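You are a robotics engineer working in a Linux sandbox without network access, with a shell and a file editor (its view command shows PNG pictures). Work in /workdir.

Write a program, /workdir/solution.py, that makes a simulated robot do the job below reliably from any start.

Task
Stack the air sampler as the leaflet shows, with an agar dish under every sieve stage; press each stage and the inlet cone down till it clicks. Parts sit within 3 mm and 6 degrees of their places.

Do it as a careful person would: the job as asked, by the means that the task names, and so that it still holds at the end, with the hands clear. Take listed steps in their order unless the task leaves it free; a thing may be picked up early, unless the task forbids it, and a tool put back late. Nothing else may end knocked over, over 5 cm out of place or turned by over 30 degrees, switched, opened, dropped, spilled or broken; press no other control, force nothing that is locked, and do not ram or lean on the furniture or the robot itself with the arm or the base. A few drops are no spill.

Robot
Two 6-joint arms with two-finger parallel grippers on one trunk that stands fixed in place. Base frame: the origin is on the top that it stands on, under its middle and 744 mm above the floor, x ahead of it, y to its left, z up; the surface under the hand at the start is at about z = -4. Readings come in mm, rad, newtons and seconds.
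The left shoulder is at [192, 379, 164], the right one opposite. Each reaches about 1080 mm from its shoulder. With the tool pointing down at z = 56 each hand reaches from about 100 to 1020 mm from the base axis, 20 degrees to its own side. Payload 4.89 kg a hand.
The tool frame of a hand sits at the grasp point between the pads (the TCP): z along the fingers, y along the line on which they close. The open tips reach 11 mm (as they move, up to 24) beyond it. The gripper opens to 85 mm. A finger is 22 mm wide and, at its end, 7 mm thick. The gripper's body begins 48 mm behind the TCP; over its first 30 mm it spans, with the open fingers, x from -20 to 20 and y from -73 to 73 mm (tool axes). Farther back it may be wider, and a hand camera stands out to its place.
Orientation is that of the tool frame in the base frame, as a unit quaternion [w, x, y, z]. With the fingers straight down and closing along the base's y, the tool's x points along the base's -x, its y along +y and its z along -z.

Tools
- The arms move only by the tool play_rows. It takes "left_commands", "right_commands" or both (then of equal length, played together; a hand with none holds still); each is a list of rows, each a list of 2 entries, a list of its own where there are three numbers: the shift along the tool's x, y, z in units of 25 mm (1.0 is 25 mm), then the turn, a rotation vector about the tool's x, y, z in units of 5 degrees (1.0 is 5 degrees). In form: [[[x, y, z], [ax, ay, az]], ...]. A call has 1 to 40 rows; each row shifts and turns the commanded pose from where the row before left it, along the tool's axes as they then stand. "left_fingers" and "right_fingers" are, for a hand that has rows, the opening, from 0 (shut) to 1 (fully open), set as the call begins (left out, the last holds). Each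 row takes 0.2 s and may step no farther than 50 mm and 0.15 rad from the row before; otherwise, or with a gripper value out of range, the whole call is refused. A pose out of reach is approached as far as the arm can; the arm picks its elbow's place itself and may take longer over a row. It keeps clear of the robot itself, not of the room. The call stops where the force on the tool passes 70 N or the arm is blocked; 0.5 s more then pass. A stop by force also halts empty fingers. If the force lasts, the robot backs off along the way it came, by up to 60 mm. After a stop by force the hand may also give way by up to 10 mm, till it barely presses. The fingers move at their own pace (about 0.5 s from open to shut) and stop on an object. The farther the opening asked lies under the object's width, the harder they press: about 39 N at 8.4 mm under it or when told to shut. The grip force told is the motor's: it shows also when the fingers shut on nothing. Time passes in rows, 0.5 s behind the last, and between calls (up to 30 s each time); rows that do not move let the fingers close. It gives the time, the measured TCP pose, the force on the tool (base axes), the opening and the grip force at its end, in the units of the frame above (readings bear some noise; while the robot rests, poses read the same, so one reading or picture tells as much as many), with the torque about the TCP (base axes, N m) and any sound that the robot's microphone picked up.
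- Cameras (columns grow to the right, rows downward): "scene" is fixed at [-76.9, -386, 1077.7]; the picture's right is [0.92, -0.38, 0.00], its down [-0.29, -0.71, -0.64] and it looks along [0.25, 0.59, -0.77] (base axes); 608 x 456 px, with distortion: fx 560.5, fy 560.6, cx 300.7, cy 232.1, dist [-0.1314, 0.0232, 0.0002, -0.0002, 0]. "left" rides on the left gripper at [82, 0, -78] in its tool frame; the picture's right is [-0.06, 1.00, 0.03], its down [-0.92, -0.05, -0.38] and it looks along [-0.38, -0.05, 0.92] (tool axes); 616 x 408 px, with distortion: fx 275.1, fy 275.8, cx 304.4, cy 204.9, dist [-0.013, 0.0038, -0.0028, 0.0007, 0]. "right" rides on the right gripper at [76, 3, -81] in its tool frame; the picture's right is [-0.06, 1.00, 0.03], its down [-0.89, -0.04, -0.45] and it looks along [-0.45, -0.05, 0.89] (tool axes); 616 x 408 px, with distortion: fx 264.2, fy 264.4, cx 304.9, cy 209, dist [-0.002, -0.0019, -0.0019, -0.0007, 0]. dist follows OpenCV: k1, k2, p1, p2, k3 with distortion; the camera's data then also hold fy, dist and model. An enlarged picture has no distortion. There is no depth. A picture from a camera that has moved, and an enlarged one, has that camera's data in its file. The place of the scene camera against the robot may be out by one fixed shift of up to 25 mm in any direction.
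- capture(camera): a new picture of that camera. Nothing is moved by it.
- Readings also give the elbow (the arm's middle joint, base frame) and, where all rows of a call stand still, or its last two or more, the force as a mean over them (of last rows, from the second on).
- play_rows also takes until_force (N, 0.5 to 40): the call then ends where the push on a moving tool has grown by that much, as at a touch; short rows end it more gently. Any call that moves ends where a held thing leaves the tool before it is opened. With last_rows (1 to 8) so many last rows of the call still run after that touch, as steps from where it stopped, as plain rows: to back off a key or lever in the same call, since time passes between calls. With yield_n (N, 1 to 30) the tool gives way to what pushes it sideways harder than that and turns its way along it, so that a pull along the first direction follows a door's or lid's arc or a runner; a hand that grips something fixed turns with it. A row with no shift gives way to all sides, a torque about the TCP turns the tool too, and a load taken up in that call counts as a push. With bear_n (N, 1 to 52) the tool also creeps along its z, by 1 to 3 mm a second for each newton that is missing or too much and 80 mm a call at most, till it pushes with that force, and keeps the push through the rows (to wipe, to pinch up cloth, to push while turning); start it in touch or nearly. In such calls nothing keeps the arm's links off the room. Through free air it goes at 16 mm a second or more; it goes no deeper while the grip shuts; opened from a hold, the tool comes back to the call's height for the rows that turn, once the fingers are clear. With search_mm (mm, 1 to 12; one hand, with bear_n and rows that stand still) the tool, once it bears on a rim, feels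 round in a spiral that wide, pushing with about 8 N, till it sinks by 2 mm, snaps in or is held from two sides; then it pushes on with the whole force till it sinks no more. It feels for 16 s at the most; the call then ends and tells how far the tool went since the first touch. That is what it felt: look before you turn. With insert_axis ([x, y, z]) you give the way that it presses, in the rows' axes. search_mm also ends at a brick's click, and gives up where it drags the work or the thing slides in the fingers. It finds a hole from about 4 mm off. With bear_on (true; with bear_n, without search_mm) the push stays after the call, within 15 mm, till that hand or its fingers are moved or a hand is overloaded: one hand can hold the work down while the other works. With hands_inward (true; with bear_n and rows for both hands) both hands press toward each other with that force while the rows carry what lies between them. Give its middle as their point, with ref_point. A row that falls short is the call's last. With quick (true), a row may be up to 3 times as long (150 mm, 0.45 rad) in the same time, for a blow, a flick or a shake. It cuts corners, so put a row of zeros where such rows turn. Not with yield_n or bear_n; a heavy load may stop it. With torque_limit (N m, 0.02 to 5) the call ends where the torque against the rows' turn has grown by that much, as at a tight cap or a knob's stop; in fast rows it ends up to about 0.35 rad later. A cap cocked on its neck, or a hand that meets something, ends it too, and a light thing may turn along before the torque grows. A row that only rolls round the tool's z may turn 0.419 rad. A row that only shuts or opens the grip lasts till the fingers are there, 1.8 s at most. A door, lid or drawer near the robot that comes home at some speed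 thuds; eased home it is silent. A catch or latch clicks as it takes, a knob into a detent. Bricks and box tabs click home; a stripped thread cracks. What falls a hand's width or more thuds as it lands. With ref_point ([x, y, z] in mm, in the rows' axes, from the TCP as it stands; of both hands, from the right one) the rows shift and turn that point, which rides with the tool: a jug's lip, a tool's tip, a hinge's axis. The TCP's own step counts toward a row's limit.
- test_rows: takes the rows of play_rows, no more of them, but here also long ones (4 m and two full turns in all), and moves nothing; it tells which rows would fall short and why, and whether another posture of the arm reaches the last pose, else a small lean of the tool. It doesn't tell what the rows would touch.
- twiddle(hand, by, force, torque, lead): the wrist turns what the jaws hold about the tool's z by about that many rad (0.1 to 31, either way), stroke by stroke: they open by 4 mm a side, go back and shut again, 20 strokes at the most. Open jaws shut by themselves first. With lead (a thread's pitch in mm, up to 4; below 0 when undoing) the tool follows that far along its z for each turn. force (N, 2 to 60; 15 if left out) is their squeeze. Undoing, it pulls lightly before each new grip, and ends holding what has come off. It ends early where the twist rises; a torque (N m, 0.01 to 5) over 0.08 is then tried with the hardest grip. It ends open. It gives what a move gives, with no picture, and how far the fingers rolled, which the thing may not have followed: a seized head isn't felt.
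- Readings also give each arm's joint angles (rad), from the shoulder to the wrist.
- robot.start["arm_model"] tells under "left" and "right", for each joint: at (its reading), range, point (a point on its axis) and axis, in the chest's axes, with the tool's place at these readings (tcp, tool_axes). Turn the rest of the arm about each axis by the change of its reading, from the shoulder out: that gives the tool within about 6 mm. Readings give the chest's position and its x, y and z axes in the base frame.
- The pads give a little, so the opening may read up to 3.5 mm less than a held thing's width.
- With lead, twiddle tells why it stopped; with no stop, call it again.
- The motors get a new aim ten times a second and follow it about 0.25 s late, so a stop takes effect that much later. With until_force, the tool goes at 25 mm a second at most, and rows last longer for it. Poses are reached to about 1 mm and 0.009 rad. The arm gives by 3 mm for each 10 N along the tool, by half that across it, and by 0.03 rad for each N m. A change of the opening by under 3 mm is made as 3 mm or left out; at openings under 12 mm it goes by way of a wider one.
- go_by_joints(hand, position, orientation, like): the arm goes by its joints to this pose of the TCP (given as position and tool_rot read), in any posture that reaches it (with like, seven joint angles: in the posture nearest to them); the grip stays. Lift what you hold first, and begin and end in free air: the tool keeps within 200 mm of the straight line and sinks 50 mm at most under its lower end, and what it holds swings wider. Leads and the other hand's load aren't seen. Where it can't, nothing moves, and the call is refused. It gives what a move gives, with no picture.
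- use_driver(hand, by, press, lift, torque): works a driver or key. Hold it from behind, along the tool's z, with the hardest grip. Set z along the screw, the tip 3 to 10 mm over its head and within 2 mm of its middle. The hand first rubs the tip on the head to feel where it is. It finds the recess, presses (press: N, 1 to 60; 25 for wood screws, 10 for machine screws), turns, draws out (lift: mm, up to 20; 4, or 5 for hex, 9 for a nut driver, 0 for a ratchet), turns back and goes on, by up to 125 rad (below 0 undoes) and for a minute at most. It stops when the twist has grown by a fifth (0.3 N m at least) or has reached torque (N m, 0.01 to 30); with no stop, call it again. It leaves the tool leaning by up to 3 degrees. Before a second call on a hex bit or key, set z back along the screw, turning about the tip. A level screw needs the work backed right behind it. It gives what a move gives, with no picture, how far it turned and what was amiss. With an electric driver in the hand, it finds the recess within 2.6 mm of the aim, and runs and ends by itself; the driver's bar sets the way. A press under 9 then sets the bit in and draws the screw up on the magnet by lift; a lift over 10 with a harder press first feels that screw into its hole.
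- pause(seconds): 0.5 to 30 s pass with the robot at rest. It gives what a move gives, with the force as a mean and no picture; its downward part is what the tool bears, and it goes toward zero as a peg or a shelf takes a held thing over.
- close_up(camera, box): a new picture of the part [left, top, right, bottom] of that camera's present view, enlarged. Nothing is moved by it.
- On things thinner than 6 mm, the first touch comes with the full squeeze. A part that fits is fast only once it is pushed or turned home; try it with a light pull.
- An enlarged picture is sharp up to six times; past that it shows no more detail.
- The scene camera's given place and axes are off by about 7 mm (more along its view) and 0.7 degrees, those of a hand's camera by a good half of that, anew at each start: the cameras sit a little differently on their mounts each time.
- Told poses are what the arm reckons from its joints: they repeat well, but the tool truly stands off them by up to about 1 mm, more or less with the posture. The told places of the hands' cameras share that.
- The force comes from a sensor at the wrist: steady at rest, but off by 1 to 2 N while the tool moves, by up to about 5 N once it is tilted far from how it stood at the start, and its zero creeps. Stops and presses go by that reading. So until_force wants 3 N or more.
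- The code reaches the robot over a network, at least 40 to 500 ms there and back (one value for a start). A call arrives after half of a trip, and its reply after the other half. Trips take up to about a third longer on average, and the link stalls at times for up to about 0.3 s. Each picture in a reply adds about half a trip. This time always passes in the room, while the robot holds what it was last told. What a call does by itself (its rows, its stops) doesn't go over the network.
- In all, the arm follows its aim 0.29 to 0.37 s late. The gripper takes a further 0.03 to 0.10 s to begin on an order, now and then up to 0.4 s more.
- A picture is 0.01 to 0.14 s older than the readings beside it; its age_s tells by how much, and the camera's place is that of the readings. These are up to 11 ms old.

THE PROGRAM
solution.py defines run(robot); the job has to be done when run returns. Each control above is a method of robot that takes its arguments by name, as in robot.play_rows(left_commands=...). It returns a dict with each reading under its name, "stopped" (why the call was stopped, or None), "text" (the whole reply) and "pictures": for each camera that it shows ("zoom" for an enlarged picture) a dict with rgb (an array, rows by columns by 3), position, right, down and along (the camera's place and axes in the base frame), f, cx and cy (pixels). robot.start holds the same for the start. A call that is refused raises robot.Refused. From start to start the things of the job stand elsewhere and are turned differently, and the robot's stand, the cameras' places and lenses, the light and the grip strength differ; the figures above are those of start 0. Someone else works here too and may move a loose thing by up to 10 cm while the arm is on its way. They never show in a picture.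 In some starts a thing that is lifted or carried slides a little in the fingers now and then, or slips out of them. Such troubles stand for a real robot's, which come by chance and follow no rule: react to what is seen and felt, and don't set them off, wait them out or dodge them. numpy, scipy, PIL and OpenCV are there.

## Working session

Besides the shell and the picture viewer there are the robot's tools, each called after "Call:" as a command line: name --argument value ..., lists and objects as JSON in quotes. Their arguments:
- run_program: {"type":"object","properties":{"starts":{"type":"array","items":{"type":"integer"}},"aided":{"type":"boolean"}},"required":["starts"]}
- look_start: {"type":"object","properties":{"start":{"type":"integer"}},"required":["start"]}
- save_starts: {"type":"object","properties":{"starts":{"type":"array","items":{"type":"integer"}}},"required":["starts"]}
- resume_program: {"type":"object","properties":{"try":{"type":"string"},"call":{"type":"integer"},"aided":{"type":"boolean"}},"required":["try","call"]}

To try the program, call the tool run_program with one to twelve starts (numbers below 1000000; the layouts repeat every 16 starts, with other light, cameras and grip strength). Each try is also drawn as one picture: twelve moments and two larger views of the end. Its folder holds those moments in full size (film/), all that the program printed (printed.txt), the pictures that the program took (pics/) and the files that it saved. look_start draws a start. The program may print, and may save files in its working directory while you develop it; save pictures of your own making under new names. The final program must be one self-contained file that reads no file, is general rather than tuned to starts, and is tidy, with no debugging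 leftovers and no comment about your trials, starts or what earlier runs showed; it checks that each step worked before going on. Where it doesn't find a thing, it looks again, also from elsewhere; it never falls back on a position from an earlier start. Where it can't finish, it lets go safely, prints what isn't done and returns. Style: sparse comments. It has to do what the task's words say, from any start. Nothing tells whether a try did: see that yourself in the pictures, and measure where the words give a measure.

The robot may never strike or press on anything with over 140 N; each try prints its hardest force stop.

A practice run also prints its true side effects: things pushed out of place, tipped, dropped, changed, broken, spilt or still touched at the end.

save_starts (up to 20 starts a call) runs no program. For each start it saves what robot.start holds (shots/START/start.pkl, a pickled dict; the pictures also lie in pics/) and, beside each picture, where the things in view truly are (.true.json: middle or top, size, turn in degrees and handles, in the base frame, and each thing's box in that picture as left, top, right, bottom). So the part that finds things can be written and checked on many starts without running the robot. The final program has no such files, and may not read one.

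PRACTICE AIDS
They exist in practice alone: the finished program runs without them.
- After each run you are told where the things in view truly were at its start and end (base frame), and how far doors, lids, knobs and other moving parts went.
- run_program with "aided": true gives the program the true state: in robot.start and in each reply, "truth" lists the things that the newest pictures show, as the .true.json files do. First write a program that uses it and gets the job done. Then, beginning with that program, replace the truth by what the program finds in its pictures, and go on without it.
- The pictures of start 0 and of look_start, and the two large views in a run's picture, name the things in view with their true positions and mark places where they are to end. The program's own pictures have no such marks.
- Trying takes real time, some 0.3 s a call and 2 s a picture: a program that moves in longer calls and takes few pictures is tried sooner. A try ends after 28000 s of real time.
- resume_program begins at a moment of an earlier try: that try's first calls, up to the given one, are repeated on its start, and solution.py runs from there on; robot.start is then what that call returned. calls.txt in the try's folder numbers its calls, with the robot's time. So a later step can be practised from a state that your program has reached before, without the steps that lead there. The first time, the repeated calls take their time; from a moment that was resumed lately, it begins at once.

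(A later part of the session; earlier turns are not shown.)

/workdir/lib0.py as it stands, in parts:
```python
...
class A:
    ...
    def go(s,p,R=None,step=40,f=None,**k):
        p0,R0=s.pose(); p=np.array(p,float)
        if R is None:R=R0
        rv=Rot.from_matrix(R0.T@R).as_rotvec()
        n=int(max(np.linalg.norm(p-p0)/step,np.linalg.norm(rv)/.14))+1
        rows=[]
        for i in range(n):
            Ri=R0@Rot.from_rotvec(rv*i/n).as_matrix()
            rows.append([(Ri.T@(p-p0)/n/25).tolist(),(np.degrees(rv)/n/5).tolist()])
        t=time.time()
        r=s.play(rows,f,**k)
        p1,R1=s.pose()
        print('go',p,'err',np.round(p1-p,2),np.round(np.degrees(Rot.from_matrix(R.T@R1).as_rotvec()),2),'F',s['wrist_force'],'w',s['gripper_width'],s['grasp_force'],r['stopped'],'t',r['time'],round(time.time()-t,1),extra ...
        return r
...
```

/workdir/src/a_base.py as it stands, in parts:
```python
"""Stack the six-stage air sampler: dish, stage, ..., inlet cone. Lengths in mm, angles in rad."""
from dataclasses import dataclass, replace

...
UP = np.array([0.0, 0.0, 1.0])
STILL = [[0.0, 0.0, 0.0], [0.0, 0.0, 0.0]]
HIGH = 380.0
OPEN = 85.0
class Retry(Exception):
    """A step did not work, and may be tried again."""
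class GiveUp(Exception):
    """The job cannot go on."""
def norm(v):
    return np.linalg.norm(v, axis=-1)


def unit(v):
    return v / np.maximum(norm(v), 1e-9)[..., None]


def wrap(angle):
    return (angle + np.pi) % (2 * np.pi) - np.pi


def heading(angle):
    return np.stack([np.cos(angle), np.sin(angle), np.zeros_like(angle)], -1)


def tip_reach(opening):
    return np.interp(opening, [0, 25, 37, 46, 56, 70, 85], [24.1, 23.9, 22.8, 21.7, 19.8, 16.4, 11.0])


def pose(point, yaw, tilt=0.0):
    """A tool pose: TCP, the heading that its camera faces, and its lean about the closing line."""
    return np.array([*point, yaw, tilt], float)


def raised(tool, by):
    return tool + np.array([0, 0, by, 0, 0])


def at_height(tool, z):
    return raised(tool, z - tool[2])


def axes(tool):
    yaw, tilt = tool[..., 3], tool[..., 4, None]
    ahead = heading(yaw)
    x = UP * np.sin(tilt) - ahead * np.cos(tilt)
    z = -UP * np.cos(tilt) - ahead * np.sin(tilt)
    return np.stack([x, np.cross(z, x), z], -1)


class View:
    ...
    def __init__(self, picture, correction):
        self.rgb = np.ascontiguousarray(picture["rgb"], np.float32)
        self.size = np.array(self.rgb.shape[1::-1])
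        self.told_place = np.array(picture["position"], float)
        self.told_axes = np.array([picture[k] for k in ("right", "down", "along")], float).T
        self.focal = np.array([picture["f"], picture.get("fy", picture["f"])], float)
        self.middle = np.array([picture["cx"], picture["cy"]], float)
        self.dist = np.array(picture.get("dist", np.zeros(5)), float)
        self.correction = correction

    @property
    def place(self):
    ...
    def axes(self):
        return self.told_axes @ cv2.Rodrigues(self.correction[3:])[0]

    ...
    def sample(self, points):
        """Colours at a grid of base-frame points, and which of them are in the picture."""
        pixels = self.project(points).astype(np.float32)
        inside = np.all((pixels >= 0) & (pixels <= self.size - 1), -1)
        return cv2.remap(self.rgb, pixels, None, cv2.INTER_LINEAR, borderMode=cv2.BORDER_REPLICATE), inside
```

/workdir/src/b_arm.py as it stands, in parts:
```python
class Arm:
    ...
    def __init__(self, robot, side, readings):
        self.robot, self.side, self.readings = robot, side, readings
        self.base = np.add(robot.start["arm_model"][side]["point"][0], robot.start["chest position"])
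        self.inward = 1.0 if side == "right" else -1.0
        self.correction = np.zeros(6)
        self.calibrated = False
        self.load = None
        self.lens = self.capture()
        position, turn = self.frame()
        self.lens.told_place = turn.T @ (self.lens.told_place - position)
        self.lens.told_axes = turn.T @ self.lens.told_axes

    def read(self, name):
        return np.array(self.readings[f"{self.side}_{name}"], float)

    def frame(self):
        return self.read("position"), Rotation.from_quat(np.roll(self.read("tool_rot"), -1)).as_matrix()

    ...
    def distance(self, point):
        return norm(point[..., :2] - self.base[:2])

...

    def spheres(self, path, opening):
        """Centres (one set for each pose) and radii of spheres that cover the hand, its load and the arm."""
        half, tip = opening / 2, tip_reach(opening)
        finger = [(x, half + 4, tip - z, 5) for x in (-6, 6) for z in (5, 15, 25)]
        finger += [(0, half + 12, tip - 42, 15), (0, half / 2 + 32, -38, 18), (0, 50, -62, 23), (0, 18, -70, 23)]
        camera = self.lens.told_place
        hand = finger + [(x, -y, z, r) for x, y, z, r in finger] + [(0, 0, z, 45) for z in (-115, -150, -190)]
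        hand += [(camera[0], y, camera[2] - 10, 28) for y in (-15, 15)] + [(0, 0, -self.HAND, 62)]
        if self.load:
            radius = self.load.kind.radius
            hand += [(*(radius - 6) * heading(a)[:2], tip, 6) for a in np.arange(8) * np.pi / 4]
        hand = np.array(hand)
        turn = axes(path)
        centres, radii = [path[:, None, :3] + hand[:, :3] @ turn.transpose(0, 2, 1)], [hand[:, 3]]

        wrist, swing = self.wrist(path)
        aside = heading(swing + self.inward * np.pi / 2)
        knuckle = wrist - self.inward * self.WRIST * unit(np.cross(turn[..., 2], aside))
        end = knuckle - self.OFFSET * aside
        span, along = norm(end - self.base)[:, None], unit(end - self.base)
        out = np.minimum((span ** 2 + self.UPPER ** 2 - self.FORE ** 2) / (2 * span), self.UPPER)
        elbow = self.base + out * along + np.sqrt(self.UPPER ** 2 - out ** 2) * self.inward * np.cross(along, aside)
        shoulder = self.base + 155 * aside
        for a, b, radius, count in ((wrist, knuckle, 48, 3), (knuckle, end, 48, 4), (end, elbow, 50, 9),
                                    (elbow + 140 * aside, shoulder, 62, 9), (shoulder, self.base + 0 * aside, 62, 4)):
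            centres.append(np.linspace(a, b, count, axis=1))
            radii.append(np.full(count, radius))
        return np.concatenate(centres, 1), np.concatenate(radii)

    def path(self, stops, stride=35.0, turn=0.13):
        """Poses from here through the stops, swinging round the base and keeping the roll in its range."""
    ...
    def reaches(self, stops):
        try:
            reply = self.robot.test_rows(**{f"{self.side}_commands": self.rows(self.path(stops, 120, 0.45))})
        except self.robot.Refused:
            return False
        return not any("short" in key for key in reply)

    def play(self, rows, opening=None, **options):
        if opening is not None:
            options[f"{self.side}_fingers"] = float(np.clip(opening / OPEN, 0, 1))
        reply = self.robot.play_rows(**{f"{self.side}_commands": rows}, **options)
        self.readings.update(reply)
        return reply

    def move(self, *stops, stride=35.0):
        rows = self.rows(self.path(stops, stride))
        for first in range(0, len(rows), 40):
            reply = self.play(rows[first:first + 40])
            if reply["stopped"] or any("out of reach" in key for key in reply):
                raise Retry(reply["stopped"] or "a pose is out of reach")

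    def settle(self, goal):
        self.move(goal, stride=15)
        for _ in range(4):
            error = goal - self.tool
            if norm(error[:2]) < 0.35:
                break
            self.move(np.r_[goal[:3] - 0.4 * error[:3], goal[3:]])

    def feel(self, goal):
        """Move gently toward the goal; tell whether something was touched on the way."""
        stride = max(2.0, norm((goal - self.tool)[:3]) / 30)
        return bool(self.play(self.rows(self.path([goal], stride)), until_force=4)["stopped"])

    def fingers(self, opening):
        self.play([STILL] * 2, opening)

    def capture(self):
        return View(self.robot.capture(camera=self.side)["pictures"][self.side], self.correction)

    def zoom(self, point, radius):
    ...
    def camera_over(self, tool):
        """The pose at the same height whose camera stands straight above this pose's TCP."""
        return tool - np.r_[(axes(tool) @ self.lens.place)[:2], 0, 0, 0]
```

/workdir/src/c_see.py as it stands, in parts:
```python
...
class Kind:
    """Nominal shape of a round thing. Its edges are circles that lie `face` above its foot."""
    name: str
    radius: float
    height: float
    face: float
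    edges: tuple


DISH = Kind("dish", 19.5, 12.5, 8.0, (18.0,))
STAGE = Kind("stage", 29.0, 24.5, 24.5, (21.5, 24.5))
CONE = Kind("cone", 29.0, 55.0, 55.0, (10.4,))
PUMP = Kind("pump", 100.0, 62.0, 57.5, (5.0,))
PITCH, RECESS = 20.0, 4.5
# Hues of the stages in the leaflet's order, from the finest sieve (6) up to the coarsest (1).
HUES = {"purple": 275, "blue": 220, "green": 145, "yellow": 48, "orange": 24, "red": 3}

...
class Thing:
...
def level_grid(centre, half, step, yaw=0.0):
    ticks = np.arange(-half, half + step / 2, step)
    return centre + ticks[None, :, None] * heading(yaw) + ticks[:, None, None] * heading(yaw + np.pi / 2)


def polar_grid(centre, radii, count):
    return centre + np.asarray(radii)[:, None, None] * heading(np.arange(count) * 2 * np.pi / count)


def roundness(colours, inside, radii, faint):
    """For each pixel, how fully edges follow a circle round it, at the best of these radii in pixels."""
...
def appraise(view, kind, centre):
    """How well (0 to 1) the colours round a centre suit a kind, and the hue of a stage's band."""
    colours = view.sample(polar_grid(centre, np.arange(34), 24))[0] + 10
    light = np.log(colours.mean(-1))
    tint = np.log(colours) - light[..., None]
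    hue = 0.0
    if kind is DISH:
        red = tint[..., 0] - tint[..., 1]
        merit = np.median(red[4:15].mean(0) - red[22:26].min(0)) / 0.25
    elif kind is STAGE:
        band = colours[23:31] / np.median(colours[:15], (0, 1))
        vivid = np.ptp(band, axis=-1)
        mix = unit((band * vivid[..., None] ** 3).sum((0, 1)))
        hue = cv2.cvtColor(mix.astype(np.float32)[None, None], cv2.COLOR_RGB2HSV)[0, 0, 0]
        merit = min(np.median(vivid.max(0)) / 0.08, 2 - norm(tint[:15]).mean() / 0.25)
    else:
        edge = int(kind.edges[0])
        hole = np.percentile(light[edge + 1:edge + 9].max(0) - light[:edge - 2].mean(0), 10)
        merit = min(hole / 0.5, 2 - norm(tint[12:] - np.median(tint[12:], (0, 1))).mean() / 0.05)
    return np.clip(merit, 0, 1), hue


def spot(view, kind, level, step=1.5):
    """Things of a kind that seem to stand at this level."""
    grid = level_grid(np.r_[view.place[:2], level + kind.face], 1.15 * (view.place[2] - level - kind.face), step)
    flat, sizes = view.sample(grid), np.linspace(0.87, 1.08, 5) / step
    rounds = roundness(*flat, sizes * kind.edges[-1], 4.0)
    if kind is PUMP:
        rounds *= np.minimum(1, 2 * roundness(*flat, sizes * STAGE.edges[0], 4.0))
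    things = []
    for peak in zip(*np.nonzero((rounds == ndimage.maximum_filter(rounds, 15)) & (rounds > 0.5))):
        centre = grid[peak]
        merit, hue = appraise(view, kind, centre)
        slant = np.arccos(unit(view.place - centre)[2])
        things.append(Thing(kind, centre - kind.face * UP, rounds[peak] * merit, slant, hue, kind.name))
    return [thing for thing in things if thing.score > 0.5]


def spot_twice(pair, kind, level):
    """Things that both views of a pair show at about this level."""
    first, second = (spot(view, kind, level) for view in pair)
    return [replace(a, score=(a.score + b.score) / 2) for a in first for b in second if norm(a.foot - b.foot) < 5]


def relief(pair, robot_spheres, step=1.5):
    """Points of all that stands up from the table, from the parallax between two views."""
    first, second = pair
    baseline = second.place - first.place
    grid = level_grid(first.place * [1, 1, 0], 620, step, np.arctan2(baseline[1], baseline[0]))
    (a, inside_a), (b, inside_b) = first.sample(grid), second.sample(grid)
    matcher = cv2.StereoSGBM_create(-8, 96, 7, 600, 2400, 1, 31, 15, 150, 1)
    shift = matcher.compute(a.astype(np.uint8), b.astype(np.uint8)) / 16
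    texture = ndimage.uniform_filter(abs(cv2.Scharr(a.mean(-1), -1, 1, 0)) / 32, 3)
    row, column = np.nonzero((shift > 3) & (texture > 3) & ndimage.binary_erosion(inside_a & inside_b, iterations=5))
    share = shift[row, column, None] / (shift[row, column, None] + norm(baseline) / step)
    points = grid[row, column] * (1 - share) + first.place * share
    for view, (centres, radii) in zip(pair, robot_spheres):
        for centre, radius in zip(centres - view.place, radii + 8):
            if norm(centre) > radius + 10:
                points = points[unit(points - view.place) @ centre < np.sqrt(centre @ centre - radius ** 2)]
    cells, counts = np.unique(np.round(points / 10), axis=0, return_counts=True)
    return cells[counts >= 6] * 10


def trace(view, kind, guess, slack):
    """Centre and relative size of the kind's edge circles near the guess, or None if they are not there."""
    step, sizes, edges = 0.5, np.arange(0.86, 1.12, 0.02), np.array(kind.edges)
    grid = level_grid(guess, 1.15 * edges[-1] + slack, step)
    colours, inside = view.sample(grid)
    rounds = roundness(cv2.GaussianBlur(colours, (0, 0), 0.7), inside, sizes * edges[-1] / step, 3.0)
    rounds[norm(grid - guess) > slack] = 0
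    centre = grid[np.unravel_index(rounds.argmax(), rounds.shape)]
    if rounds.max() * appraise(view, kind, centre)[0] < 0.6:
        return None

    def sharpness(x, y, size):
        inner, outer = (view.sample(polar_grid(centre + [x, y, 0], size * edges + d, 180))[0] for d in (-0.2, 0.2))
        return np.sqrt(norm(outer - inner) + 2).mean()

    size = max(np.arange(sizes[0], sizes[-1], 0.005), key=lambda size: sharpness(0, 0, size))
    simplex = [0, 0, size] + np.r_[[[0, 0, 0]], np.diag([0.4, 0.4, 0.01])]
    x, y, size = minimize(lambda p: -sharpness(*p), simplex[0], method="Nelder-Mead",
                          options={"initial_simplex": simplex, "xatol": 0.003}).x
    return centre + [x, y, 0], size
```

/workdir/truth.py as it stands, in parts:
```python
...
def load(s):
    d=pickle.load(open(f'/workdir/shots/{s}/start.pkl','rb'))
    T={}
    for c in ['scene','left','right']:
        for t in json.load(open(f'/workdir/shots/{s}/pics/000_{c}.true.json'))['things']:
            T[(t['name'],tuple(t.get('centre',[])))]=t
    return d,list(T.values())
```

View /workdir/v/a.png

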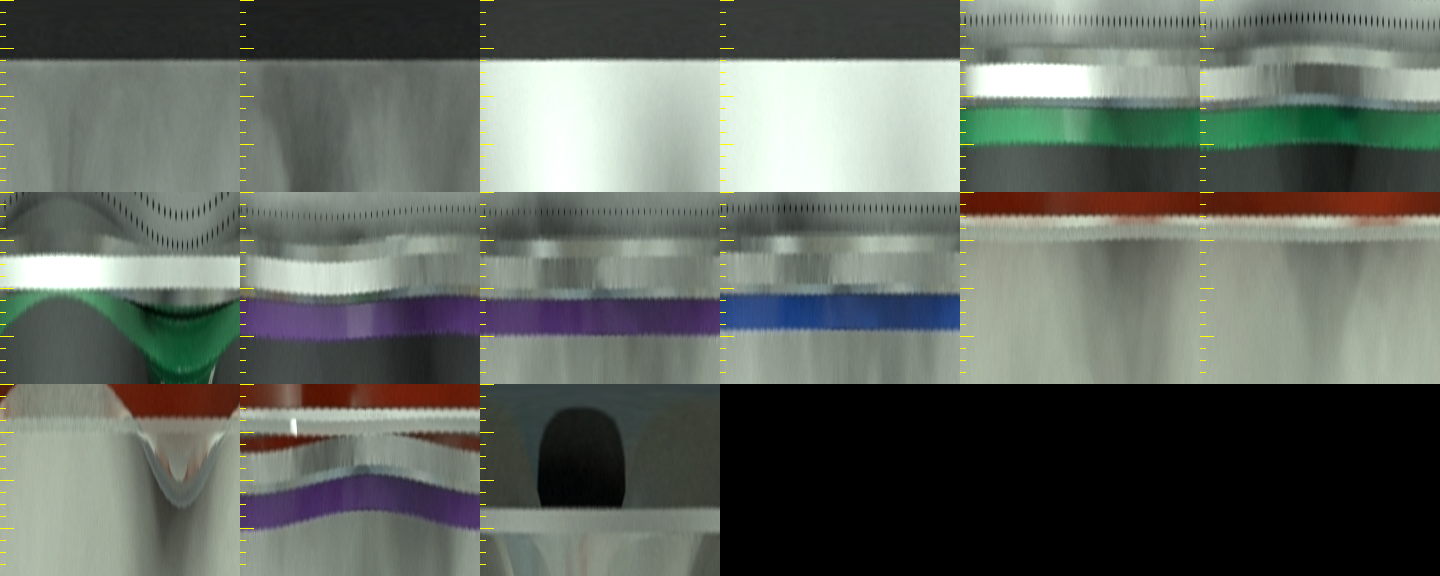

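```bash
cd /workdir; python3 - <<'E'
s=open('src/c_see.py').read()
s=s[:s.index('def trace')]+'''def centre_rings(view, guess, inner, outer):
    """The point near the guess round which the edges between two radii are most concentric."""
    def blur(shift, step):
        rings = view.sample(polar_grid(guess + [*shift, 0], np.arange(inner, outer, step / 2), 120))[0]
        change = rings[2:] - rings[:-2]
        return -((change / np.sqrt(norm(change) + 3)[..., None]).mean(1) ** 2).sum()

    shift = np.zeros(2)
    for step in (1.2, 0.4):
        options = {"initial_simplex": shift + step / 2 * np.eye(3, 2), "xatol": 0.01, "fatol": 1}
        shift = minimize(blur, shift, (step,), "Nelder-Mead", options=options).x
    return guess + [*shift, 0]


def trace(view, kind, guess, slack, step=0.5):
    """Centre and relative size of the edge circle of a thing near the guess, seen from above."""
    grid = level_grid(guess, 1.2 * kind.edge + slack, step)
    colours, inside = view.sample(grid)
    radii = np.arange(0.86, 1.12, 0.02) * kind.edge / step
    rounds = roundness(cv2.GaussianBlur(colours, (0, 0), 0.7), inside, radii, 3.0) * (norm(grid - guess) < slack)
    centre = grid[np.unravel_index(rounds.argmax(), rounds.shape)]
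    if rounds.max() * appraise(view, kind, centre)[0] < 0.55:
        raise Retry(f"the {kind.name} is not where it was")
    centre = centre_rings(view, centre, 0.7 * kind.edge, 1.25 * kind.edge)
    sizes = np.arange(0.8, 1.15, 0.001)
    profile = view.sample(polar_grid(centre, sizes * kind.edge, 120))[0].mean(1)
    if kind is DISH:
        signal = profile[:, 1] - profile[:, 0]
    elif kind is STAGE:
        signal = norm(np.cross(profile, unit(profile[0])))
    else:
        signal = profile.sum(1)
    return centre, sizes[ndimage.gaussian_filter1d(signal, 12, order=1).argmax()]
'''
s=s.replace('''Its edges are circles that lie `face` above its foot."""''','''Its plainest circle has the radius `edge` and the height `face`."""''')
s=s.replace("    edges: tuple\n","    edge: float\n    rim: float\n")
s=s.replace("(18.0,))","18.0, 19.0)").replace("(21.5, 24.5))","24.7, 23.0)").replace("(10.4,))","10.4, 11.4)").replace("(5.0,))","5.0, 23.0)")
s=s.replace("kind.edges[0]","kind.edge").replace("kind.edges[-1]","kind.edge").replace("STAGE.edges[0]","(kind.rim - 1.5)")
s=s.replace('''    for view, (centres, radii) in zip(pair, robot_spheres):
        for centre, radius in zip(centres - view.place, radii + 8):
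            if norm(centre) > radius + 10:
                points = points[unit(points - view.place) @ centre < np.sqrt(centre @ centre - radius ** 2)]
    cells, counts = np.unique(np.round(points / 10), axis=0, return_counts=True)
    return cells[counts >= 6] * 10
''','''    points = points[~(first.hidden(points) | second.hidden(points))]
    cells, counts = np.unique(np.round(points, -1), axis=0, return_counts=True)
    cells = cells[counts >= 6]
    return cells[cKDTree(cells).query_ball_point(cells, 25, return_length=True) >= 4]
''').replace("def relief(pair, robot_spheres, step","def relief(pair, step").replace("StereoSGBM_create(-8, 96","StereoSGBM_create(-8, 96").replace("(shift > 3)","(shift > 3)")
open('src/c_see.py','w').write(s)
s=open('src/a_base.py').read()
s=s.replace("        self.correction = correction\n","        self.correction = correction\n        self.robot_spheres = []\n")
s+='''
    def hidden(self, points):
        """Which points the robot itself covers."""
        rays = unit(points - self.place)
        covered = np.zeros(points.shape[:-1], bool)
        for centre, radius in self.robot_spheres:
            way = centre - self.place
            if norm(way) > radius + 18:
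                covered |= rays @ way > np.sqrt(way @ way - (radius + 8) ** 2)
        return covered
'''
open('src/a_base.py','w').write(s)
s=open('src/b_arm.py').read()
s=s.replace("        self.load = None\n","        self.load = None\n        self.clicked = False\n")
s=s.replace("        self.readings.update(reply)\n","        self.readings.update(reply)\n        self.clicked |= any(sound in str(reply.get(\"heard\")) for sound in (\"snap\", \"click\"))\n")
s=s.replace('''    def spheres(self''','''    def rest(self, swing):
        """A high pose, swung outward by this angle."""
        return at_height(pose(self.base + 370 * heading(-self.inward * swing), -self.inward * swing), HIGH)

    def detour(self, goal, height, radius):
        """Stops to the goal that cross over at no less than this height and this distance from the base."""
        up, over = (at_height(tool, max(tool[2], height)) for tool in (self.tool, goal))
        wide = [tool + np.r_[(radius - self.distance(tool)) * heading(self.bearing(tool)), 0, 0]
                for tool in (up, over) if self.distance(tool) < radius]
        return [up, *wide, over, goal]

    def spheres(self''')
s=s.replace('''    def capture(self)''','''    def grips(self, width):
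        return self.read("grasp_force") > 6 and width - 6 < self.width < width + 3

    def capture(self)''')
open('src/b_arm.py','w').write(s)
E
cat > src/d_job.py <<'E'


class Bench:
    """What is known of the bench, and how to look and move about in it."""

    def __init__(self, robot):
        readings = dict(robot.start)
        self.arms = [Arm(robot, side, readings) for side in ("left", "right")]
        self.scenery = np.empty((0, 3))
        self.loose, self.stack = [], []
        self.scale = 1.0

    def nearest_arms(self, point):
        return sorted(self.arms, key=lambda arm: arm.distance(point))

    def obstacles(self, without=None):
        points = [self.scenery, [-1000 * UP]]
        for thing in self.loose + self.stack:
            if thing is not without and all(thing is not arm.load for arm in self.arms):
                kind = thing.kind
                shoulder = PITCH if kind is CONE else kind.height - RECESS
                rings = [(r, shoulder) for r in np.arange(kind.radius, 15, -14)] + [(kind.rim, kind.height)]
                points += [polar_grid(thing.foot + self.scale * z * UP, [self.scale * r], 36)[0] for r, z in rings]
        return cKDTree(np.concatenate(points))

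    @staticmethod
    def gaps(arm, path, obstacles, opening=None):
        centres, radii = arm.spheres(np.array(path), opening or arm.width)
        over_trays = np.where(radii > 20, centres[..., 2] - 12, np.inf)
        return np.minimum(obstacles.query(centres, distance_upper_bound=120)[0], over_trays) - radii

    def go(self, arm, goal):
        """Take the lowest clear way to a pose."""
        obstacles = self.obstacles()
        margin = np.minimum(15, self.gaps(arm, [arm.tool, goal], obstacles).min(0) - 4)
        heights = np.arange(min(arm.tool[2], goal[2]) + 20, HIGH + 60, 50)
        for stops in [[goal]] + [arm.detour(goal, z, radius) for z in heights for radius in (0, 340)]:
            if np.all(self.gaps(arm, arm.path(stops, 10, 0.1), obstacles) >= margin) and arm.reaches(stops):
                return arm.move(*stops)
        raise Retry("there is no clear way")

    def try_go(self, arm, goal):
        if self.gaps(arm, [goal], self.obstacles()).min() < 10 or not arm.reaches(arm.detour(goal, 250, 340)):
            return False
        try:
            self.go(arm, goal)
        except Retry:
            return False
        return True

    def make_room(self, arm):
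        other = next(other for other in self.arms if other is not arm)
        for swing in (1.0, 0.5, 0.0) if self.stack else (0.0,):
            if norm((other.tool - other.rest(swing))[:3]) < 20 or self.try_go(other, other.rest(swing)):
                return

    def overlook(self, point, turn):
        """Two views, side by side, from high above a point; None if no arm gets there."""
        for arm in self.nearest_arms(point):
            self.make_room(arm)
            bearing = arm.bearing(point)
            post = arm.base + np.clip(arm.distance(point), 290, 650) * heading(bearing)
            for yaw in (bearing + arm.inward * turn, bearing, bearing - arm.inward * turn):
                middle = arm.camera_over(at_height(pose(post, yaw, 0.15), HIGH))
                aside = np.r_[28 * heading(yaw + np.pi / 2), 0, 0]
                pair = [self.wide_view(arm) for tool in (middle - aside, middle + aside) if self.try_go(arm, tool)]
                if len(pair) == 2:
                    return pair
        return None

    def wide_view(self, arm):
        view = arm.capture()
        for each in self.arms:
            centres, radii = each.spheres(each.tool[None], each.width)
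            view.robot_spheres += zip(centres[0], radii)
        return view

    def search(self, wanted, hints, levels=(0.0,)):
        """Look from place to place until the wanted number of each kind has been seen from above."""
        around = [arm.base + reach * heading(arm.inward * swing) for reach, swing in
                  ((330, 0), (480, 0.9), (450, -0.7), (650, 0)) for arm in self.nearest_arms(hints[0])]
        places, seen, best = [*hints, *around], [], []
        for look in range(len(places) + 8):
            doubtful = [thing for thing in best if thing.slant > 0.5]
            doubtful = [thing for thing in doubtful if norm(thing.foot - doubtful[0].foot) < 300 and look >= len(hints)]
            if look >= len(hints) and not doubtful and (len(best) == sum(wanted.values()) or not places):
                break
            point = np.mean([thing.foot for thing in doubtful], 0) if doubtful else places.pop(0)
            pair = self.overlook(point, 0.0 if look < len(hints) else (-1.5, 0.8)[look % 2])
            if pair is None:
                continue
            if not self.stack:
                self.scenery = np.r_[self.scenery, relief(pair)]
            fresh = [thing for kind in wanted for level in levels for thing in spot_twice(pair, kind, level)]
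            for thing in fresh:
                if any(norm(thing.foot - old.foot) < 30 for old in doubtful):
                    thing.slant = min(thing.slant, 0.5)
            seen = distinct([thing for thing in seen + fresh if thing not in doubtful and thing.score > 0.72])
            best = [thing for kind, count in wanted.items() for thing in [t for t in seen if t.kind is kind][:count]]
        return best

    def bare_place(self, part, arm):
        """A free, flat place between a part and the pump, well within the arm's reach."""
        middle = (part.foot + self.stack[0].foot) / 2
        middle[2] = self.stack[0].foot[2]
        pair = self.overlook(middle, 0.0)
        if pair:
            grid = level_grid(middle, 180, 2.0)
            colours, inside = pair[0].sample(grid)
            rough = ndimage.gaussian_gradient_magnitude(np.log(colours + 10), (1, 1, 0), axes=None).max(-1) > 0.025
            room = 2.0 * ndimage.distance_transform_edt(np.pad(inside & ~rough & ~pair[0].hidden(grid), 1))[1:-1, 1:-1]
            apart = cKDTree(self.obstacles(part).data[:, :2]).query(grid[..., :2])[0]
            spare = np.minimum(room - 4, apart - 22) - part.kind.radius
            cost = norm(grid - middle) - 12 * np.minimum(spare, 12)
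            cost[(spare < 0) | (arm.distance(grid) < 285) | (arm.distance(grid) > 800)] = np.inf
            if np.isfinite(cost.min()):
                return grid[np.unravel_index(cost.argmin(), cost.shape)]
        raise Retry("there is no free place")

    def grasp_pose(self, kind, foot, yaw, tilt):
        tool = pose(foot + max(GRIP_HEIGHT, 2.5 + 7 * abs(np.sin(tilt))) * UP, yaw, tilt)
        return tool - np.r_[axes(tool) @ [-8 * np.sin(tilt), 0, tip_reach(2 * self.scale * kind.radius)], 0, 0]

    def approach(self, arm, part, foot, tilts=(0.0,)):
        """Poses to look at, hover over and grip a part standing at `foot`; None if the arm has none."""
        obstacles, options = self.obstacles(part), []
        for tilt in tilts:
            for yaw in np.arange(24) * np.pi / 12:
                grasp = self.grasp_pose(part.kind, foot, yaw, tilt)
                hover = raised(grasp, part.kind.height + 25)
                stops = [arm.camera_over(hover), hover, grasp]
                sweep = np.concatenate([np.linspace(a, b, 6) for a, b in zip(stops, stops[1:])])
                gaps = self.gaps(arm, sweep, obstacles, 2 * self.scale * part.kind.radius + PLAY).min(0)
                roll = abs(arm.roll(sweep)).max()
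                if roll < 2.8 and gaps.min() > -3:
                    options.append((norm(np.maximum(0, 20 - gaps)) + 3 * roll + 20 * abs(tilt), stops))
        for _, (look, hover, grasp) in sorted(options, key=lambda option: option[0]):
            nearer = grasp - np.r_[5 * heading(arm.bearing(grasp)) + 5 * UP, 0, 0]
            if arm.reaches([*arm.detour(look, 250, 340), hover, nearer]):
                return look, hover, grasp
        return None

    def measure(self, arm, thing, slack=14.0):
        """Where the foot of a thing under the camera is; its apparent size tells the height."""
        kind, face = thing.kind, self.scale * thing.kind.face * UP
        view = arm.zoom(thing.foot + face, 32 + slack)
        centre, size = trace(view, kind, thing.foot + face, slack)
        return view.place + (centre - view.place) * self.scale / size - face, view

    def calibrate(self, arm, thing):
        """Learn how the hand's camera sits from views of one thing; return the thing's relative size."""
        self.make_room(arm)
        guess, sights = thing.foot + self.scale * thing.kind.face * UP, []
        aside = 55 if thing.kind is PUMP else 0
        for turn, height, shift in ((0, 170, -aside), (0, 170, aside), (-2.2, 120, 0), (-1.1, 70, 0),
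                                    (0, 70, 0), (1.1, 70, 0), (2.0, 120, 0)):
            yaw = arm.bearing(guess) + arm.inward * turn
            tool = arm.camera_over(pose(guess + height * UP + shift * heading(yaw + np.pi / 2), yaw))
            if self.try_go(arm, tool):
                view = arm.zoom(guess, 50)
                centre, size = trace(view, thing.kind, guess, 22)
                sights.append((view, (centre - view.place) @ view.axes / size))
        if len(sights) < 4:
            raise Retry("too few views to calibrate the camera")

        def misses(p):
            arm.correction[:] = p[:6]
            across = [np.cross(p[6:] - view.place, unit(view.axes @ ray)) for view, ray in sights]
            return np.r_[np.ravel(across) / 0.2, p[:3] / 3, p[3:6] / 0.007, (p[8] - guess[2]) / 10]

        fit = least_squares(misses, np.r_[np.zeros(6), guess], x_scale="jac").x
        if abs(misses(fit)).max() > 10:
            arm.correction[:] = 0
            raise Retry("the calibration views disagree")
        arm.calibrated = True
        size = np.median([norm(fit[6:] - view.place) / norm(ray) for view, ray in sights])
        thing.foot = fit[6:] - size * thing.kind.face * UP
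        return size


class Job(Bench):
    def __init__(self, robot):
        super().__init__(robot)
        self.steps = [step for colour in HUES for step in ((DISH, "dish"), (STAGE, colour))] + [(CONE, "cone")]
        self.builder = None
        self.rim_height = None
        self.last_grasp = None

    @property
    def to_do(self):
        return self.steps[max(0, len(self.stack) - 1):]

    def run(self):
        self.persist(self.survey)
        self.persist(self.gauge)
        while self.to_do:
            self.persist(self.add_next)

    def persist(self, step, attempts=8):
        for attempt in range(attempts):
            try:
                if attempt:
                    self.recover()
                return step()
            except Retry as trouble:
                print(f"Trouble: {trouble}.")
        raise GiveUp("a step keeps failing")

    def survey(self):
        for arm in self.arms:
            arm.move(at_height(arm.tool, HIGH))
        for arm in sorted(self.arms, key=lambda arm: -arm.inward * arm.bearing(arm.tool)):
            arm.move(arm.rest(0.0))
        wanted = Counter([PUMP] + [kind for kind, _ in self.steps])
        found = self.search(wanted, [arm.base + [290, 0, 0] for arm in self.arms])
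        if not found or found[0].kind is not PUMP:
            raise Retry("the pump is not to be seen")
        pump, parts = found[0], found[1:]
        pair = self.overlook(pump.foot, -1.5)
        if pair:
            self.scenery = np.r_[self.scenery, relief(pair)]
        for thing in found:
            self.scenery = self.scenery[norm((self.scenery - thing.foot)[:, :2]) > thing.kind.radius + 18]
        self.stack = [pump]
        self.note(parts)
        self.builder = min(self.arms, key=lambda arm: arm.distance(pump.foot))

    def note(self, parts):
        stages = [part for part in parts if part.kind is STAGE]
        colours = [name for kind, name in self.to_do if kind is STAGE]
        apart = wrap(np.radians(np.subtract.outer([stage.hue for stage in stages], [HUES[name] for name in colours])))
        for i, j in zip(*linear_sum_assignment(apart ** 2)):
            stages[i].name = colours[j]
        self.loose = parts

    def gauge(self):
        """Calibrate the builder's camera on the pump, and feel the height of the base's rim."""
        arm, pump = self.builder, self.stack[0]
        self.scale = self.calibrate(arm, pump)
        seen = pump.foot + self.scale * PUMP.height * UP
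        yaw = self.stack_poses(Thing(DISH, seen))[2][3]
        on_rim = self.rim_pose(pump, yaw)
        self.go(arm, raised(on_rim, 25))
        self.rim_height = self.feel_rim(pump, on_rim)
        arm.move(raised(on_rim, 30))
        arm.correction[:3] -= arm.lens.told_axes[2] * (self.rim_height - seen[2])
        pump.foot[2] += self.rim_height - seen[2]

    def recover(self):
        """Empty the hands, then find the stack and the loose parts anew."""
        for arm in self.arms:
            self.let_go(arm)
        if not self.stack:
            return
        top = self.stack[-1]
        for found in self.search({top.kind: 1}, [top.foot], [top.foot[2]]):
            self.shift_stack(found.foot - top.foot)
        hints = [part.foot for part in self.loose if part.name == self.to_do[0][1]] or [top.foot]
        self.note(self.search(Counter(kind for kind, _ in self.to_do), [np.mean(hints, 0)]))

    def let_go(self, arm):
        """Put back what the hand holds, and lift the open hand clear."""
        if arm.load and arm.read("grasp_force") > 6 and arm.width > 8:
            self.set_down(arm, self.last_grasp)
        arm.load = None
        if arm.tool[2] < HIGH - 60:
            arm.move(raised(arm.tool, 45), stride=15)
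        arm.fingers(OPEN)

    def shift_stack(self, shift):
        for thing in self.stack:
            thing.foot = thing.foot + shift * [1, 1, 0]

    def stack_poses(self, part):
        poses = self.approach(self.builder, part, self.stack[-1].foot + self.scale * self.stack[-1].kind.height * UP)
        if poses is None:
            raise Retry("the stack is out of reach")
        return poses

    def add_next(self):
        arm, (kind, name) = self.builder, self.to_do[0]
        choice = sorted((part for part in self.loose if part.name == name), key=lambda p: abs(arm.distance(p.foot) - 400))
        if not choice:
            raise Retry(f"no {name} is to be seen")
        self.make_room(arm)
        for part in choice:
            poses = self.approach(arm, part, part.foot)
            if poses:
                break
        else:
            part = choice[0]
            poses = self.bring_within_reach(part)
        hold = self.pick(arm, part, poses)
        self.put_on(part, hold)
        if kind is DISH:
            self.check_dish(part)
        else:
            self.press(part)
        self.loose.remove(part)
        self.stack.append(part)
        print(f"In place: {name}.")

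    def bring_within_reach(self, part):
        """Move a part that only a leaning hand or the other arm can take to where the builder can."""
        place = self.bare_place(part, self.builder)
        for arm in self.nearest_arms(part.foot):
            self.make_room(arm)
            for tilts in ((0.0,), (0.3, -0.3), (0.55, -0.5), (0.8,)):
                poses = self.approach(arm, part, part.foot, tilts)
                there = poses and self.approach(arm, part, place, [poses[2][4]])
                if there:
                    if not arm.calibrated:
                        self.calibrate(arm, min(self.loose, key=lambda thing: abs(arm.distance(thing.foot) - 400)))
                    self.pick(arm, part, poses)
                    self.set_down(arm, there[2])
                    part.foot = place
                    self.make_room(self.builder)
                    poses = self.approach(self.builder, part, place)
                    if poses:
                        return poses
        raise Retry(f"the {part.name} is out of reach")

    def pick(self, arm, part, poses):
        """Take a part and lift it; return where its foot is in the tool's frame."""
        look, hover, grasp = poses
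        kind, width = part.kind, 2 * self.scale * part.kind.radius
        arm.fingers(width + PLAY)
        self.go(arm, look)
        part.foot, _ = self.measure(arm, part)
        grasp = self.grasp_pose(kind, part.foot, *grasp[3:])
        arm.move(at_height(grasp, look[2]))
        arm.settle(raised(grasp, kind.height))
        face = part.foot + self.scale * kind.face * UP
        trace(arm.zoom(face, 40), kind, face, 6)
        if arm.feel(grasp):
            if kind is DISH or arm.tool[2] > grasp[2] + 7:
                raise Retry("something is in the fingers' way")
            arm.move(raised(arm.tool, 3))
        arm.fingers(width - (4 if kind is DISH else 9))
        if not arm.grips(width):
            arm.fingers(width + PLAY)
            raise Retry(f"the fingers missed the {kind.name}")
        position, turn = arm.frame()
        arm.load, self.last_grasp = part, arm.tool
        arm.move(raised(grasp, 35), stride=12)
        return turn.T @ (part.foot - position) * [1, 0, 1]

    def set_down(self, arm, grasp):
        width = 2 * self.scale * arm.load.kind.radius
        self.go(arm, raised(grasp, 35))
        arm.feel(raised(grasp, -4))
        arm.fingers(width + PLAY)
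        height, arm.load = arm.load.kind.height, None
        arm.move(raised(arm.tool, height + 25), stride=15)

    def find_seat(self):
        """Middle of the stack's top rim, seen from above."""
        top = self.stack[-1]
        foot, view = self.measure(self.builder, top)
        self.shift_stack(foot - top.foot)
        seat = np.r_[foot[:2], self.rim_height]
        return self.rim_round(view, seat) if top.kind is DISH else seat

    def rim_round(self, view, dish):
        return centre_rings(view, np.r_[dish[:2], self.rim_height], 22.5 * self.scale, 30.5 * self.scale)

    def put_on(self, part, hold):
        arm, width = self.builder, 2 * self.scale * part.kind.radius
        look = self.stack_poses(part)[0]
        self.go(arm, look)
        foot = self.find_seat() - self.scale * RECESS * UP
        goal = pose(foot - axes(look) @ hold, look[3])
        arm.move(at_height(goal, look[2]), raised(goal, 20), stride=20)
        arm.clicked = False
        for shift in ((0, 0), (1.8, 0), (-1.8, 0), (0, 1.5), (0, -1.5)):
            if not arm.grips(width):
                raise Retry(f"the {part.kind.name} slipped from the fingers")
            aim = goal + np.r_[axes(goal) @ [*shift, 0], 0, 0]
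            arm.settle(raised(aim, 9))
            arm.feel(raised(aim, -3))
            arm.play([STILL] * 5, bear_n=4, yield_n=1)
            if arm.tool[2] < goal[2] + (1.0 if part.kind is DISH else 2.2):
                break
            arm.move(raised(arm.tool, 6))
        else:
            arm.move(raised(arm.tool, 30))
            raise Retry(f"the {part.kind.name} does not go into its seat")
        part.foot = np.r_[(arm.tool[:3] + axes(goal) @ hold)[:2], foot[2]]
        arm.fingers(width + PLAY)
        arm.load = None
        arm.move(raised(arm.tool, part.kind.height + 12), stride=12)

    def check_dish(self, dish):
        arm = self.builder
        self.go(arm, arm.camera_over(raised(arm.tool, 15)))
        foot, view = self.measure(arm, dish)
        if norm((foot - self.rim_round(view, foot))[:2]) > 2.0:
            raise Retry("the dish lies off its seat")

    def rim_pose(self, thing, yaw):
        """The pose in which both fingertips rest on the thing's top rim."""
        return pose(thing.foot + (self.scale * thing.kind.height + tip_reach(self.rim_opening(thing))) * UP, yaw)

    def rim_opening(self, thing):
        return 2 * self.scale * thing.kind.rim - 7

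    def feel_rim(self, thing, on_rim):
        arm = self.builder
        arm.fingers(self.rim_opening(thing))
        arm.settle(raised(on_rim, 7))
        if not arm.feel(raised(on_rim, -6)):
            raise Retry("the rim is not felt")
        return arm.tool[2] - tip_reach(arm.width) + TOUCH_GIVE

    def press(self, part):
        arm = self.builder
        on_rim = self.rim_pose(part, arm.tool[3])
        home = part.foot[2] + self.scale * part.kind.height
        if self.feel_rim(part, on_rim) > home + 4.5:
            raise Retry(f"the {part.kind.name} sits askew")
        for force in (25, 38, 52):
            arm.play([STILL] * 6, bear_n=force)
            if arm.clicked:
                break
        height = self.feel_rim(part, on_rim)
        arm.move(raised(on_rim, 30), stride=15)
        if not arm.clicked and height > home + 0.7:
            raise Retry(f"the {part.kind.name} did not click")
        self.rim_height = height
        part.foot[2] += height - home

    def withdraw(self):
        for arm in self.arms:
            try:
                self.let_go(arm)
                self.try_go(arm, at_height(arm.tool, HIGH))
            except Retry as trouble:
                print(f"The {arm.side} hand could not withdraw: {trouble}.")


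def run(robot):
    job = Job(robot)
    try:
        job.run()
        print("The sampler is stacked.")
    except (GiveUp, robot.Refused) as reason:
        print(f"Stopped, as {reason}. Not stacked: {', '.join(name for _, name in job.to_do)}.")
    job.withdraw()
E
python3 - <<'E'
s=open('/workdir/src/c_see.py').read()
s=s.replace("PITCH, RECESS = 20.0, 4.5\n","PITCH, RECESS = 20.0, 4.5\nGRIP_HEIGHT, PLAY, TOUCH_GIVE = 5.0, 15.0, 0.0\n")
s=s.replace('''def relief(''','''def distinct(things):
    """The best sighting at each place, best first."""
    kept = []
    for thing in sorted(things, key=lambda thing: 0.2 * (thing.slant > 0.5) - thing.score):
        if all(norm((thing.foot - other.foot)[:2]) > 28 for other in kept):
            kept.append(thing)
    return kept


def relief(''')
open('/workdir/src/c_see.py','w').write(s)
s=open('/workdir/src/d_job.py').read()
s=s.replace("rough = ndimage.gaussian_gradient_magnitude(np.log(colours + 10), (1, 1, 0), axes=None).max(-1) > 0.025","rough = ndimage.gaussian_gradient_magnitude(np.log(colours[..., 0] + 10), 1) > 0.025")
open('/workdir/src/d_job.py','w').write(s)
s=open('/workdir/src/a_base.py').read()
s=s.replace("from dataclasses","from collections import Counter\nfrom dataclasses")
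open('/workdir/src/a_base.py','w').write(s)
E
cat > src/z_dev.py <<'E'

import pickle,sys,time,inspect
np.set_printoptions(precision=2,suppress=True,linewidth=200,legacy='1.25')
LOG=open('dev.txt','w',buffering=1); PICS=[]
def log(*a): print(*a,file=LOG)
def who(): return '<'.join(f.function for f in inspect.stack(0)[2:7] if f.function not in('w','persist','run','_run','add_next','<module>'))
def hook(o,n,after):
    f=getattr(o,n) if o else globals()[n]
    def w(*a,**k):
        try: r=f(*a,**k)
        except Retry as e: log('!!',n,e); raise
        after(r,*a,**k); return r
    setattr(o,n,w) if o else globals().__setitem__(n,w)
hook(Arm,'play',lambda r,a,rows,opening=None,**k: log(f"  {r['time']:.0f}",a.side[0],who(),len(rows),k or'',a.tool,'F',a.read('wrist_force'),'w',a.width,a.read('grasp_force'),(r['stopped']or'')[:90].replace('the force on the tool changed by as much as was asked','touch'),r.get('heard','')))
for n in('capture','zoom'): hook(Arm,n,lambda v,*a: PICS.append((who(),v)))
hook(None,'trace',lambda r,v,k,g,s: log('TRACE',len(PICS)-1,k.name,g,r[0],round(r[1],3),np.round(appraise(v,k,r[0]),2)))
hook(None,'spot_twice',lambda r,p,k,l: log(' spot',len(PICS)-2,k.name,[(int(t.foot[0]),int(t.foot[1]),round(float(t.score),2)) for t in r]))
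hook(Bench,'search',lambda r,*a: log('SEARCH',[(t.name,int(t.foot[0]),int(t.foot[1]),round(float(t.score),2),int(t.hue)) for t in r]))
hook(Bench,'measure',lambda r,j,a,t: log('MEAS',t.name,r[0]))
hook(Bench,'bare_place',lambda r,*a: log('BARE',r))
hook(Bench,'approach',lambda r,j,a,p,*x: log('APPR',a.side,p.name,r and r[2]))
hook(Bench,'calibrate',lambda r,j,a,t: log('CAL',a.side,round(r,4),a.correction*[1,1,1,100,100,100],t.foot))
hook(Job,'feel_rim',lambda r,j,t,o: log('RIM',t.name,round(r,2),'over',round(r-t.foot[2]-j.scale*t.kind.height,2)))
hook(Job,'rim_round',lambda r,j,v,d: log('ROUND',r,(d-r)[:2]))
hook(Job,'pick',lambda r,j,*a: (log('HOLD',r),setattr(j,'hold',r)))
_run=run
def run(robot):
    t=time.time()
    try: _run(robot)
    finally:
        log('REAL',time.time()-t)
        pickle.dump([(w,{**v.__dict__,'rgb':v.rgb.astype(np.uint8)}) for w,v in PICS],open('pics.pkl','wb'))
E
cat > mk.sh <<'E'
cd /workdir; cat src/a_base.py src/b_arm.py src/c_see.py src/d_job.py > solution.py
[ "$1" = dev ] && cat src/z_dev.py >> solution.py
python3 -m py_compile solution.py && wc -l solution.py
E
sh mk.sh dev
```

```text
919 solution.py
```

Call:
run_program --starts '[7]'

```text
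start 7: the program ran to its end; ended at 1466 s after 1456 calls; force stops 0; side effects: none; picture: runs/013_start7/film.png
truly, at the start (base frame, mm): small agar dish middle [225.0, 121.0, 3.0], turned 158.0 degrees; small agar dish middle [228.0, 53.0, 3.0], turned -146.0 degrees; small agar dish middle [310.0, 150.0, 3.0], turned -18.0 degrees; small agar dish middle [304.0, 56.0, 3.0], turned -83.0 degrees; small agar dish middle [397.0, 122.0, 3.0], turned -174.0 degrees; small agar dish middle [387.0, 15.0, 3.0], turned -97.0 degrees; purple sieve stage middle [380.0, 645.0, 9.0], turned 86.0 degrees; blue sieve stage middle [332.0, 754.0, 9.0], turned -154.0 degrees; green sieve stage middle [283.0, 635.0, 9.0], turned 102.0 degrees; yellow sieve stage middle [471.0, 647.0, 9.0], turned 72.0 degrees; orange sieve stage middle [615.0, 644.0, 5.0], turned 54.0 degrees; red sieve stage middle [441.0, 734.0, 9.0], turned 53.0 degrees; inlet cone middle [461.0, 97.0, 24.0], turned -35.0 degrees; air sampler pump middle [411.0, 415.0, 23.0], turned -94.0 degrees; agar tray middle [341.0, 86.0, 0.0], turned -94.0 degrees; blue plug middle [525.0, -116.0, 1.0], turned 174.0 degrees
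truly, at the end (base frame, mm): small agar dish middle [410.0, 415.0, 55.0], turned -89.0 degrees; small agar dish middle [310.0, 147.0, 3.0], turned -17.0 degrees; small agar dish middle [397.0, 122.0, 3.0], turned -174.0 degrees; small agar dish middle [387.0, 15.0, 3.0], turned -97.0 degrees; purple sieve stage middle [380.0, 645.0, 9.0], turned 86.0 degrees; blue sieve stage middle [332.0, 754.0, 9.0], turned -154.0 degrees; green sieve stage middle [283.0, 635.0, 9.0], turned 102.0 degrees; yellow sieve stage middle [471.0, 647.0, 9.0], turned 72.0 degrees; orange sieve stage middle [615.0, 644.0, 5.0], turned 54.0 degrees; red sieve stage middle [441.0, 734.0, 9.0], turned 53.0 degrees; inlet cone middle [461.0, 97.0, 24.0], turned -35.0 degrees; agar tray middle [341.0, 86.0, 0.0], turned -94.0 degrees; fermenter controller middle [425.0, -542.0, 59.0], turned 38.0 degrees; blue plug middle [464.0, -713.0, 1.0], turned 174.0 degrees; yellow plug middle [497.0, -716.0, 1.0], turned 174.0 degrees
Trouble: the dish does not go into its seat.
Trouble: the dish is not where it was.
Trouble: stopped in row 1 (left hand): the held thing left the tool; the commanded pose is now the measured one.
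Trouble: the pump is not where it was.
Trouble: the pump is not where it was.
Trouble: the pump is not where it was.
Trouble: the pump is not where it was.
Trouble: the pump is not where it was.
Stopped, as a step keeps failing. Not stacked: dish, purple, dish, blue, dish, green, dish, yellow, dish, orange, dish, red, cone.
```

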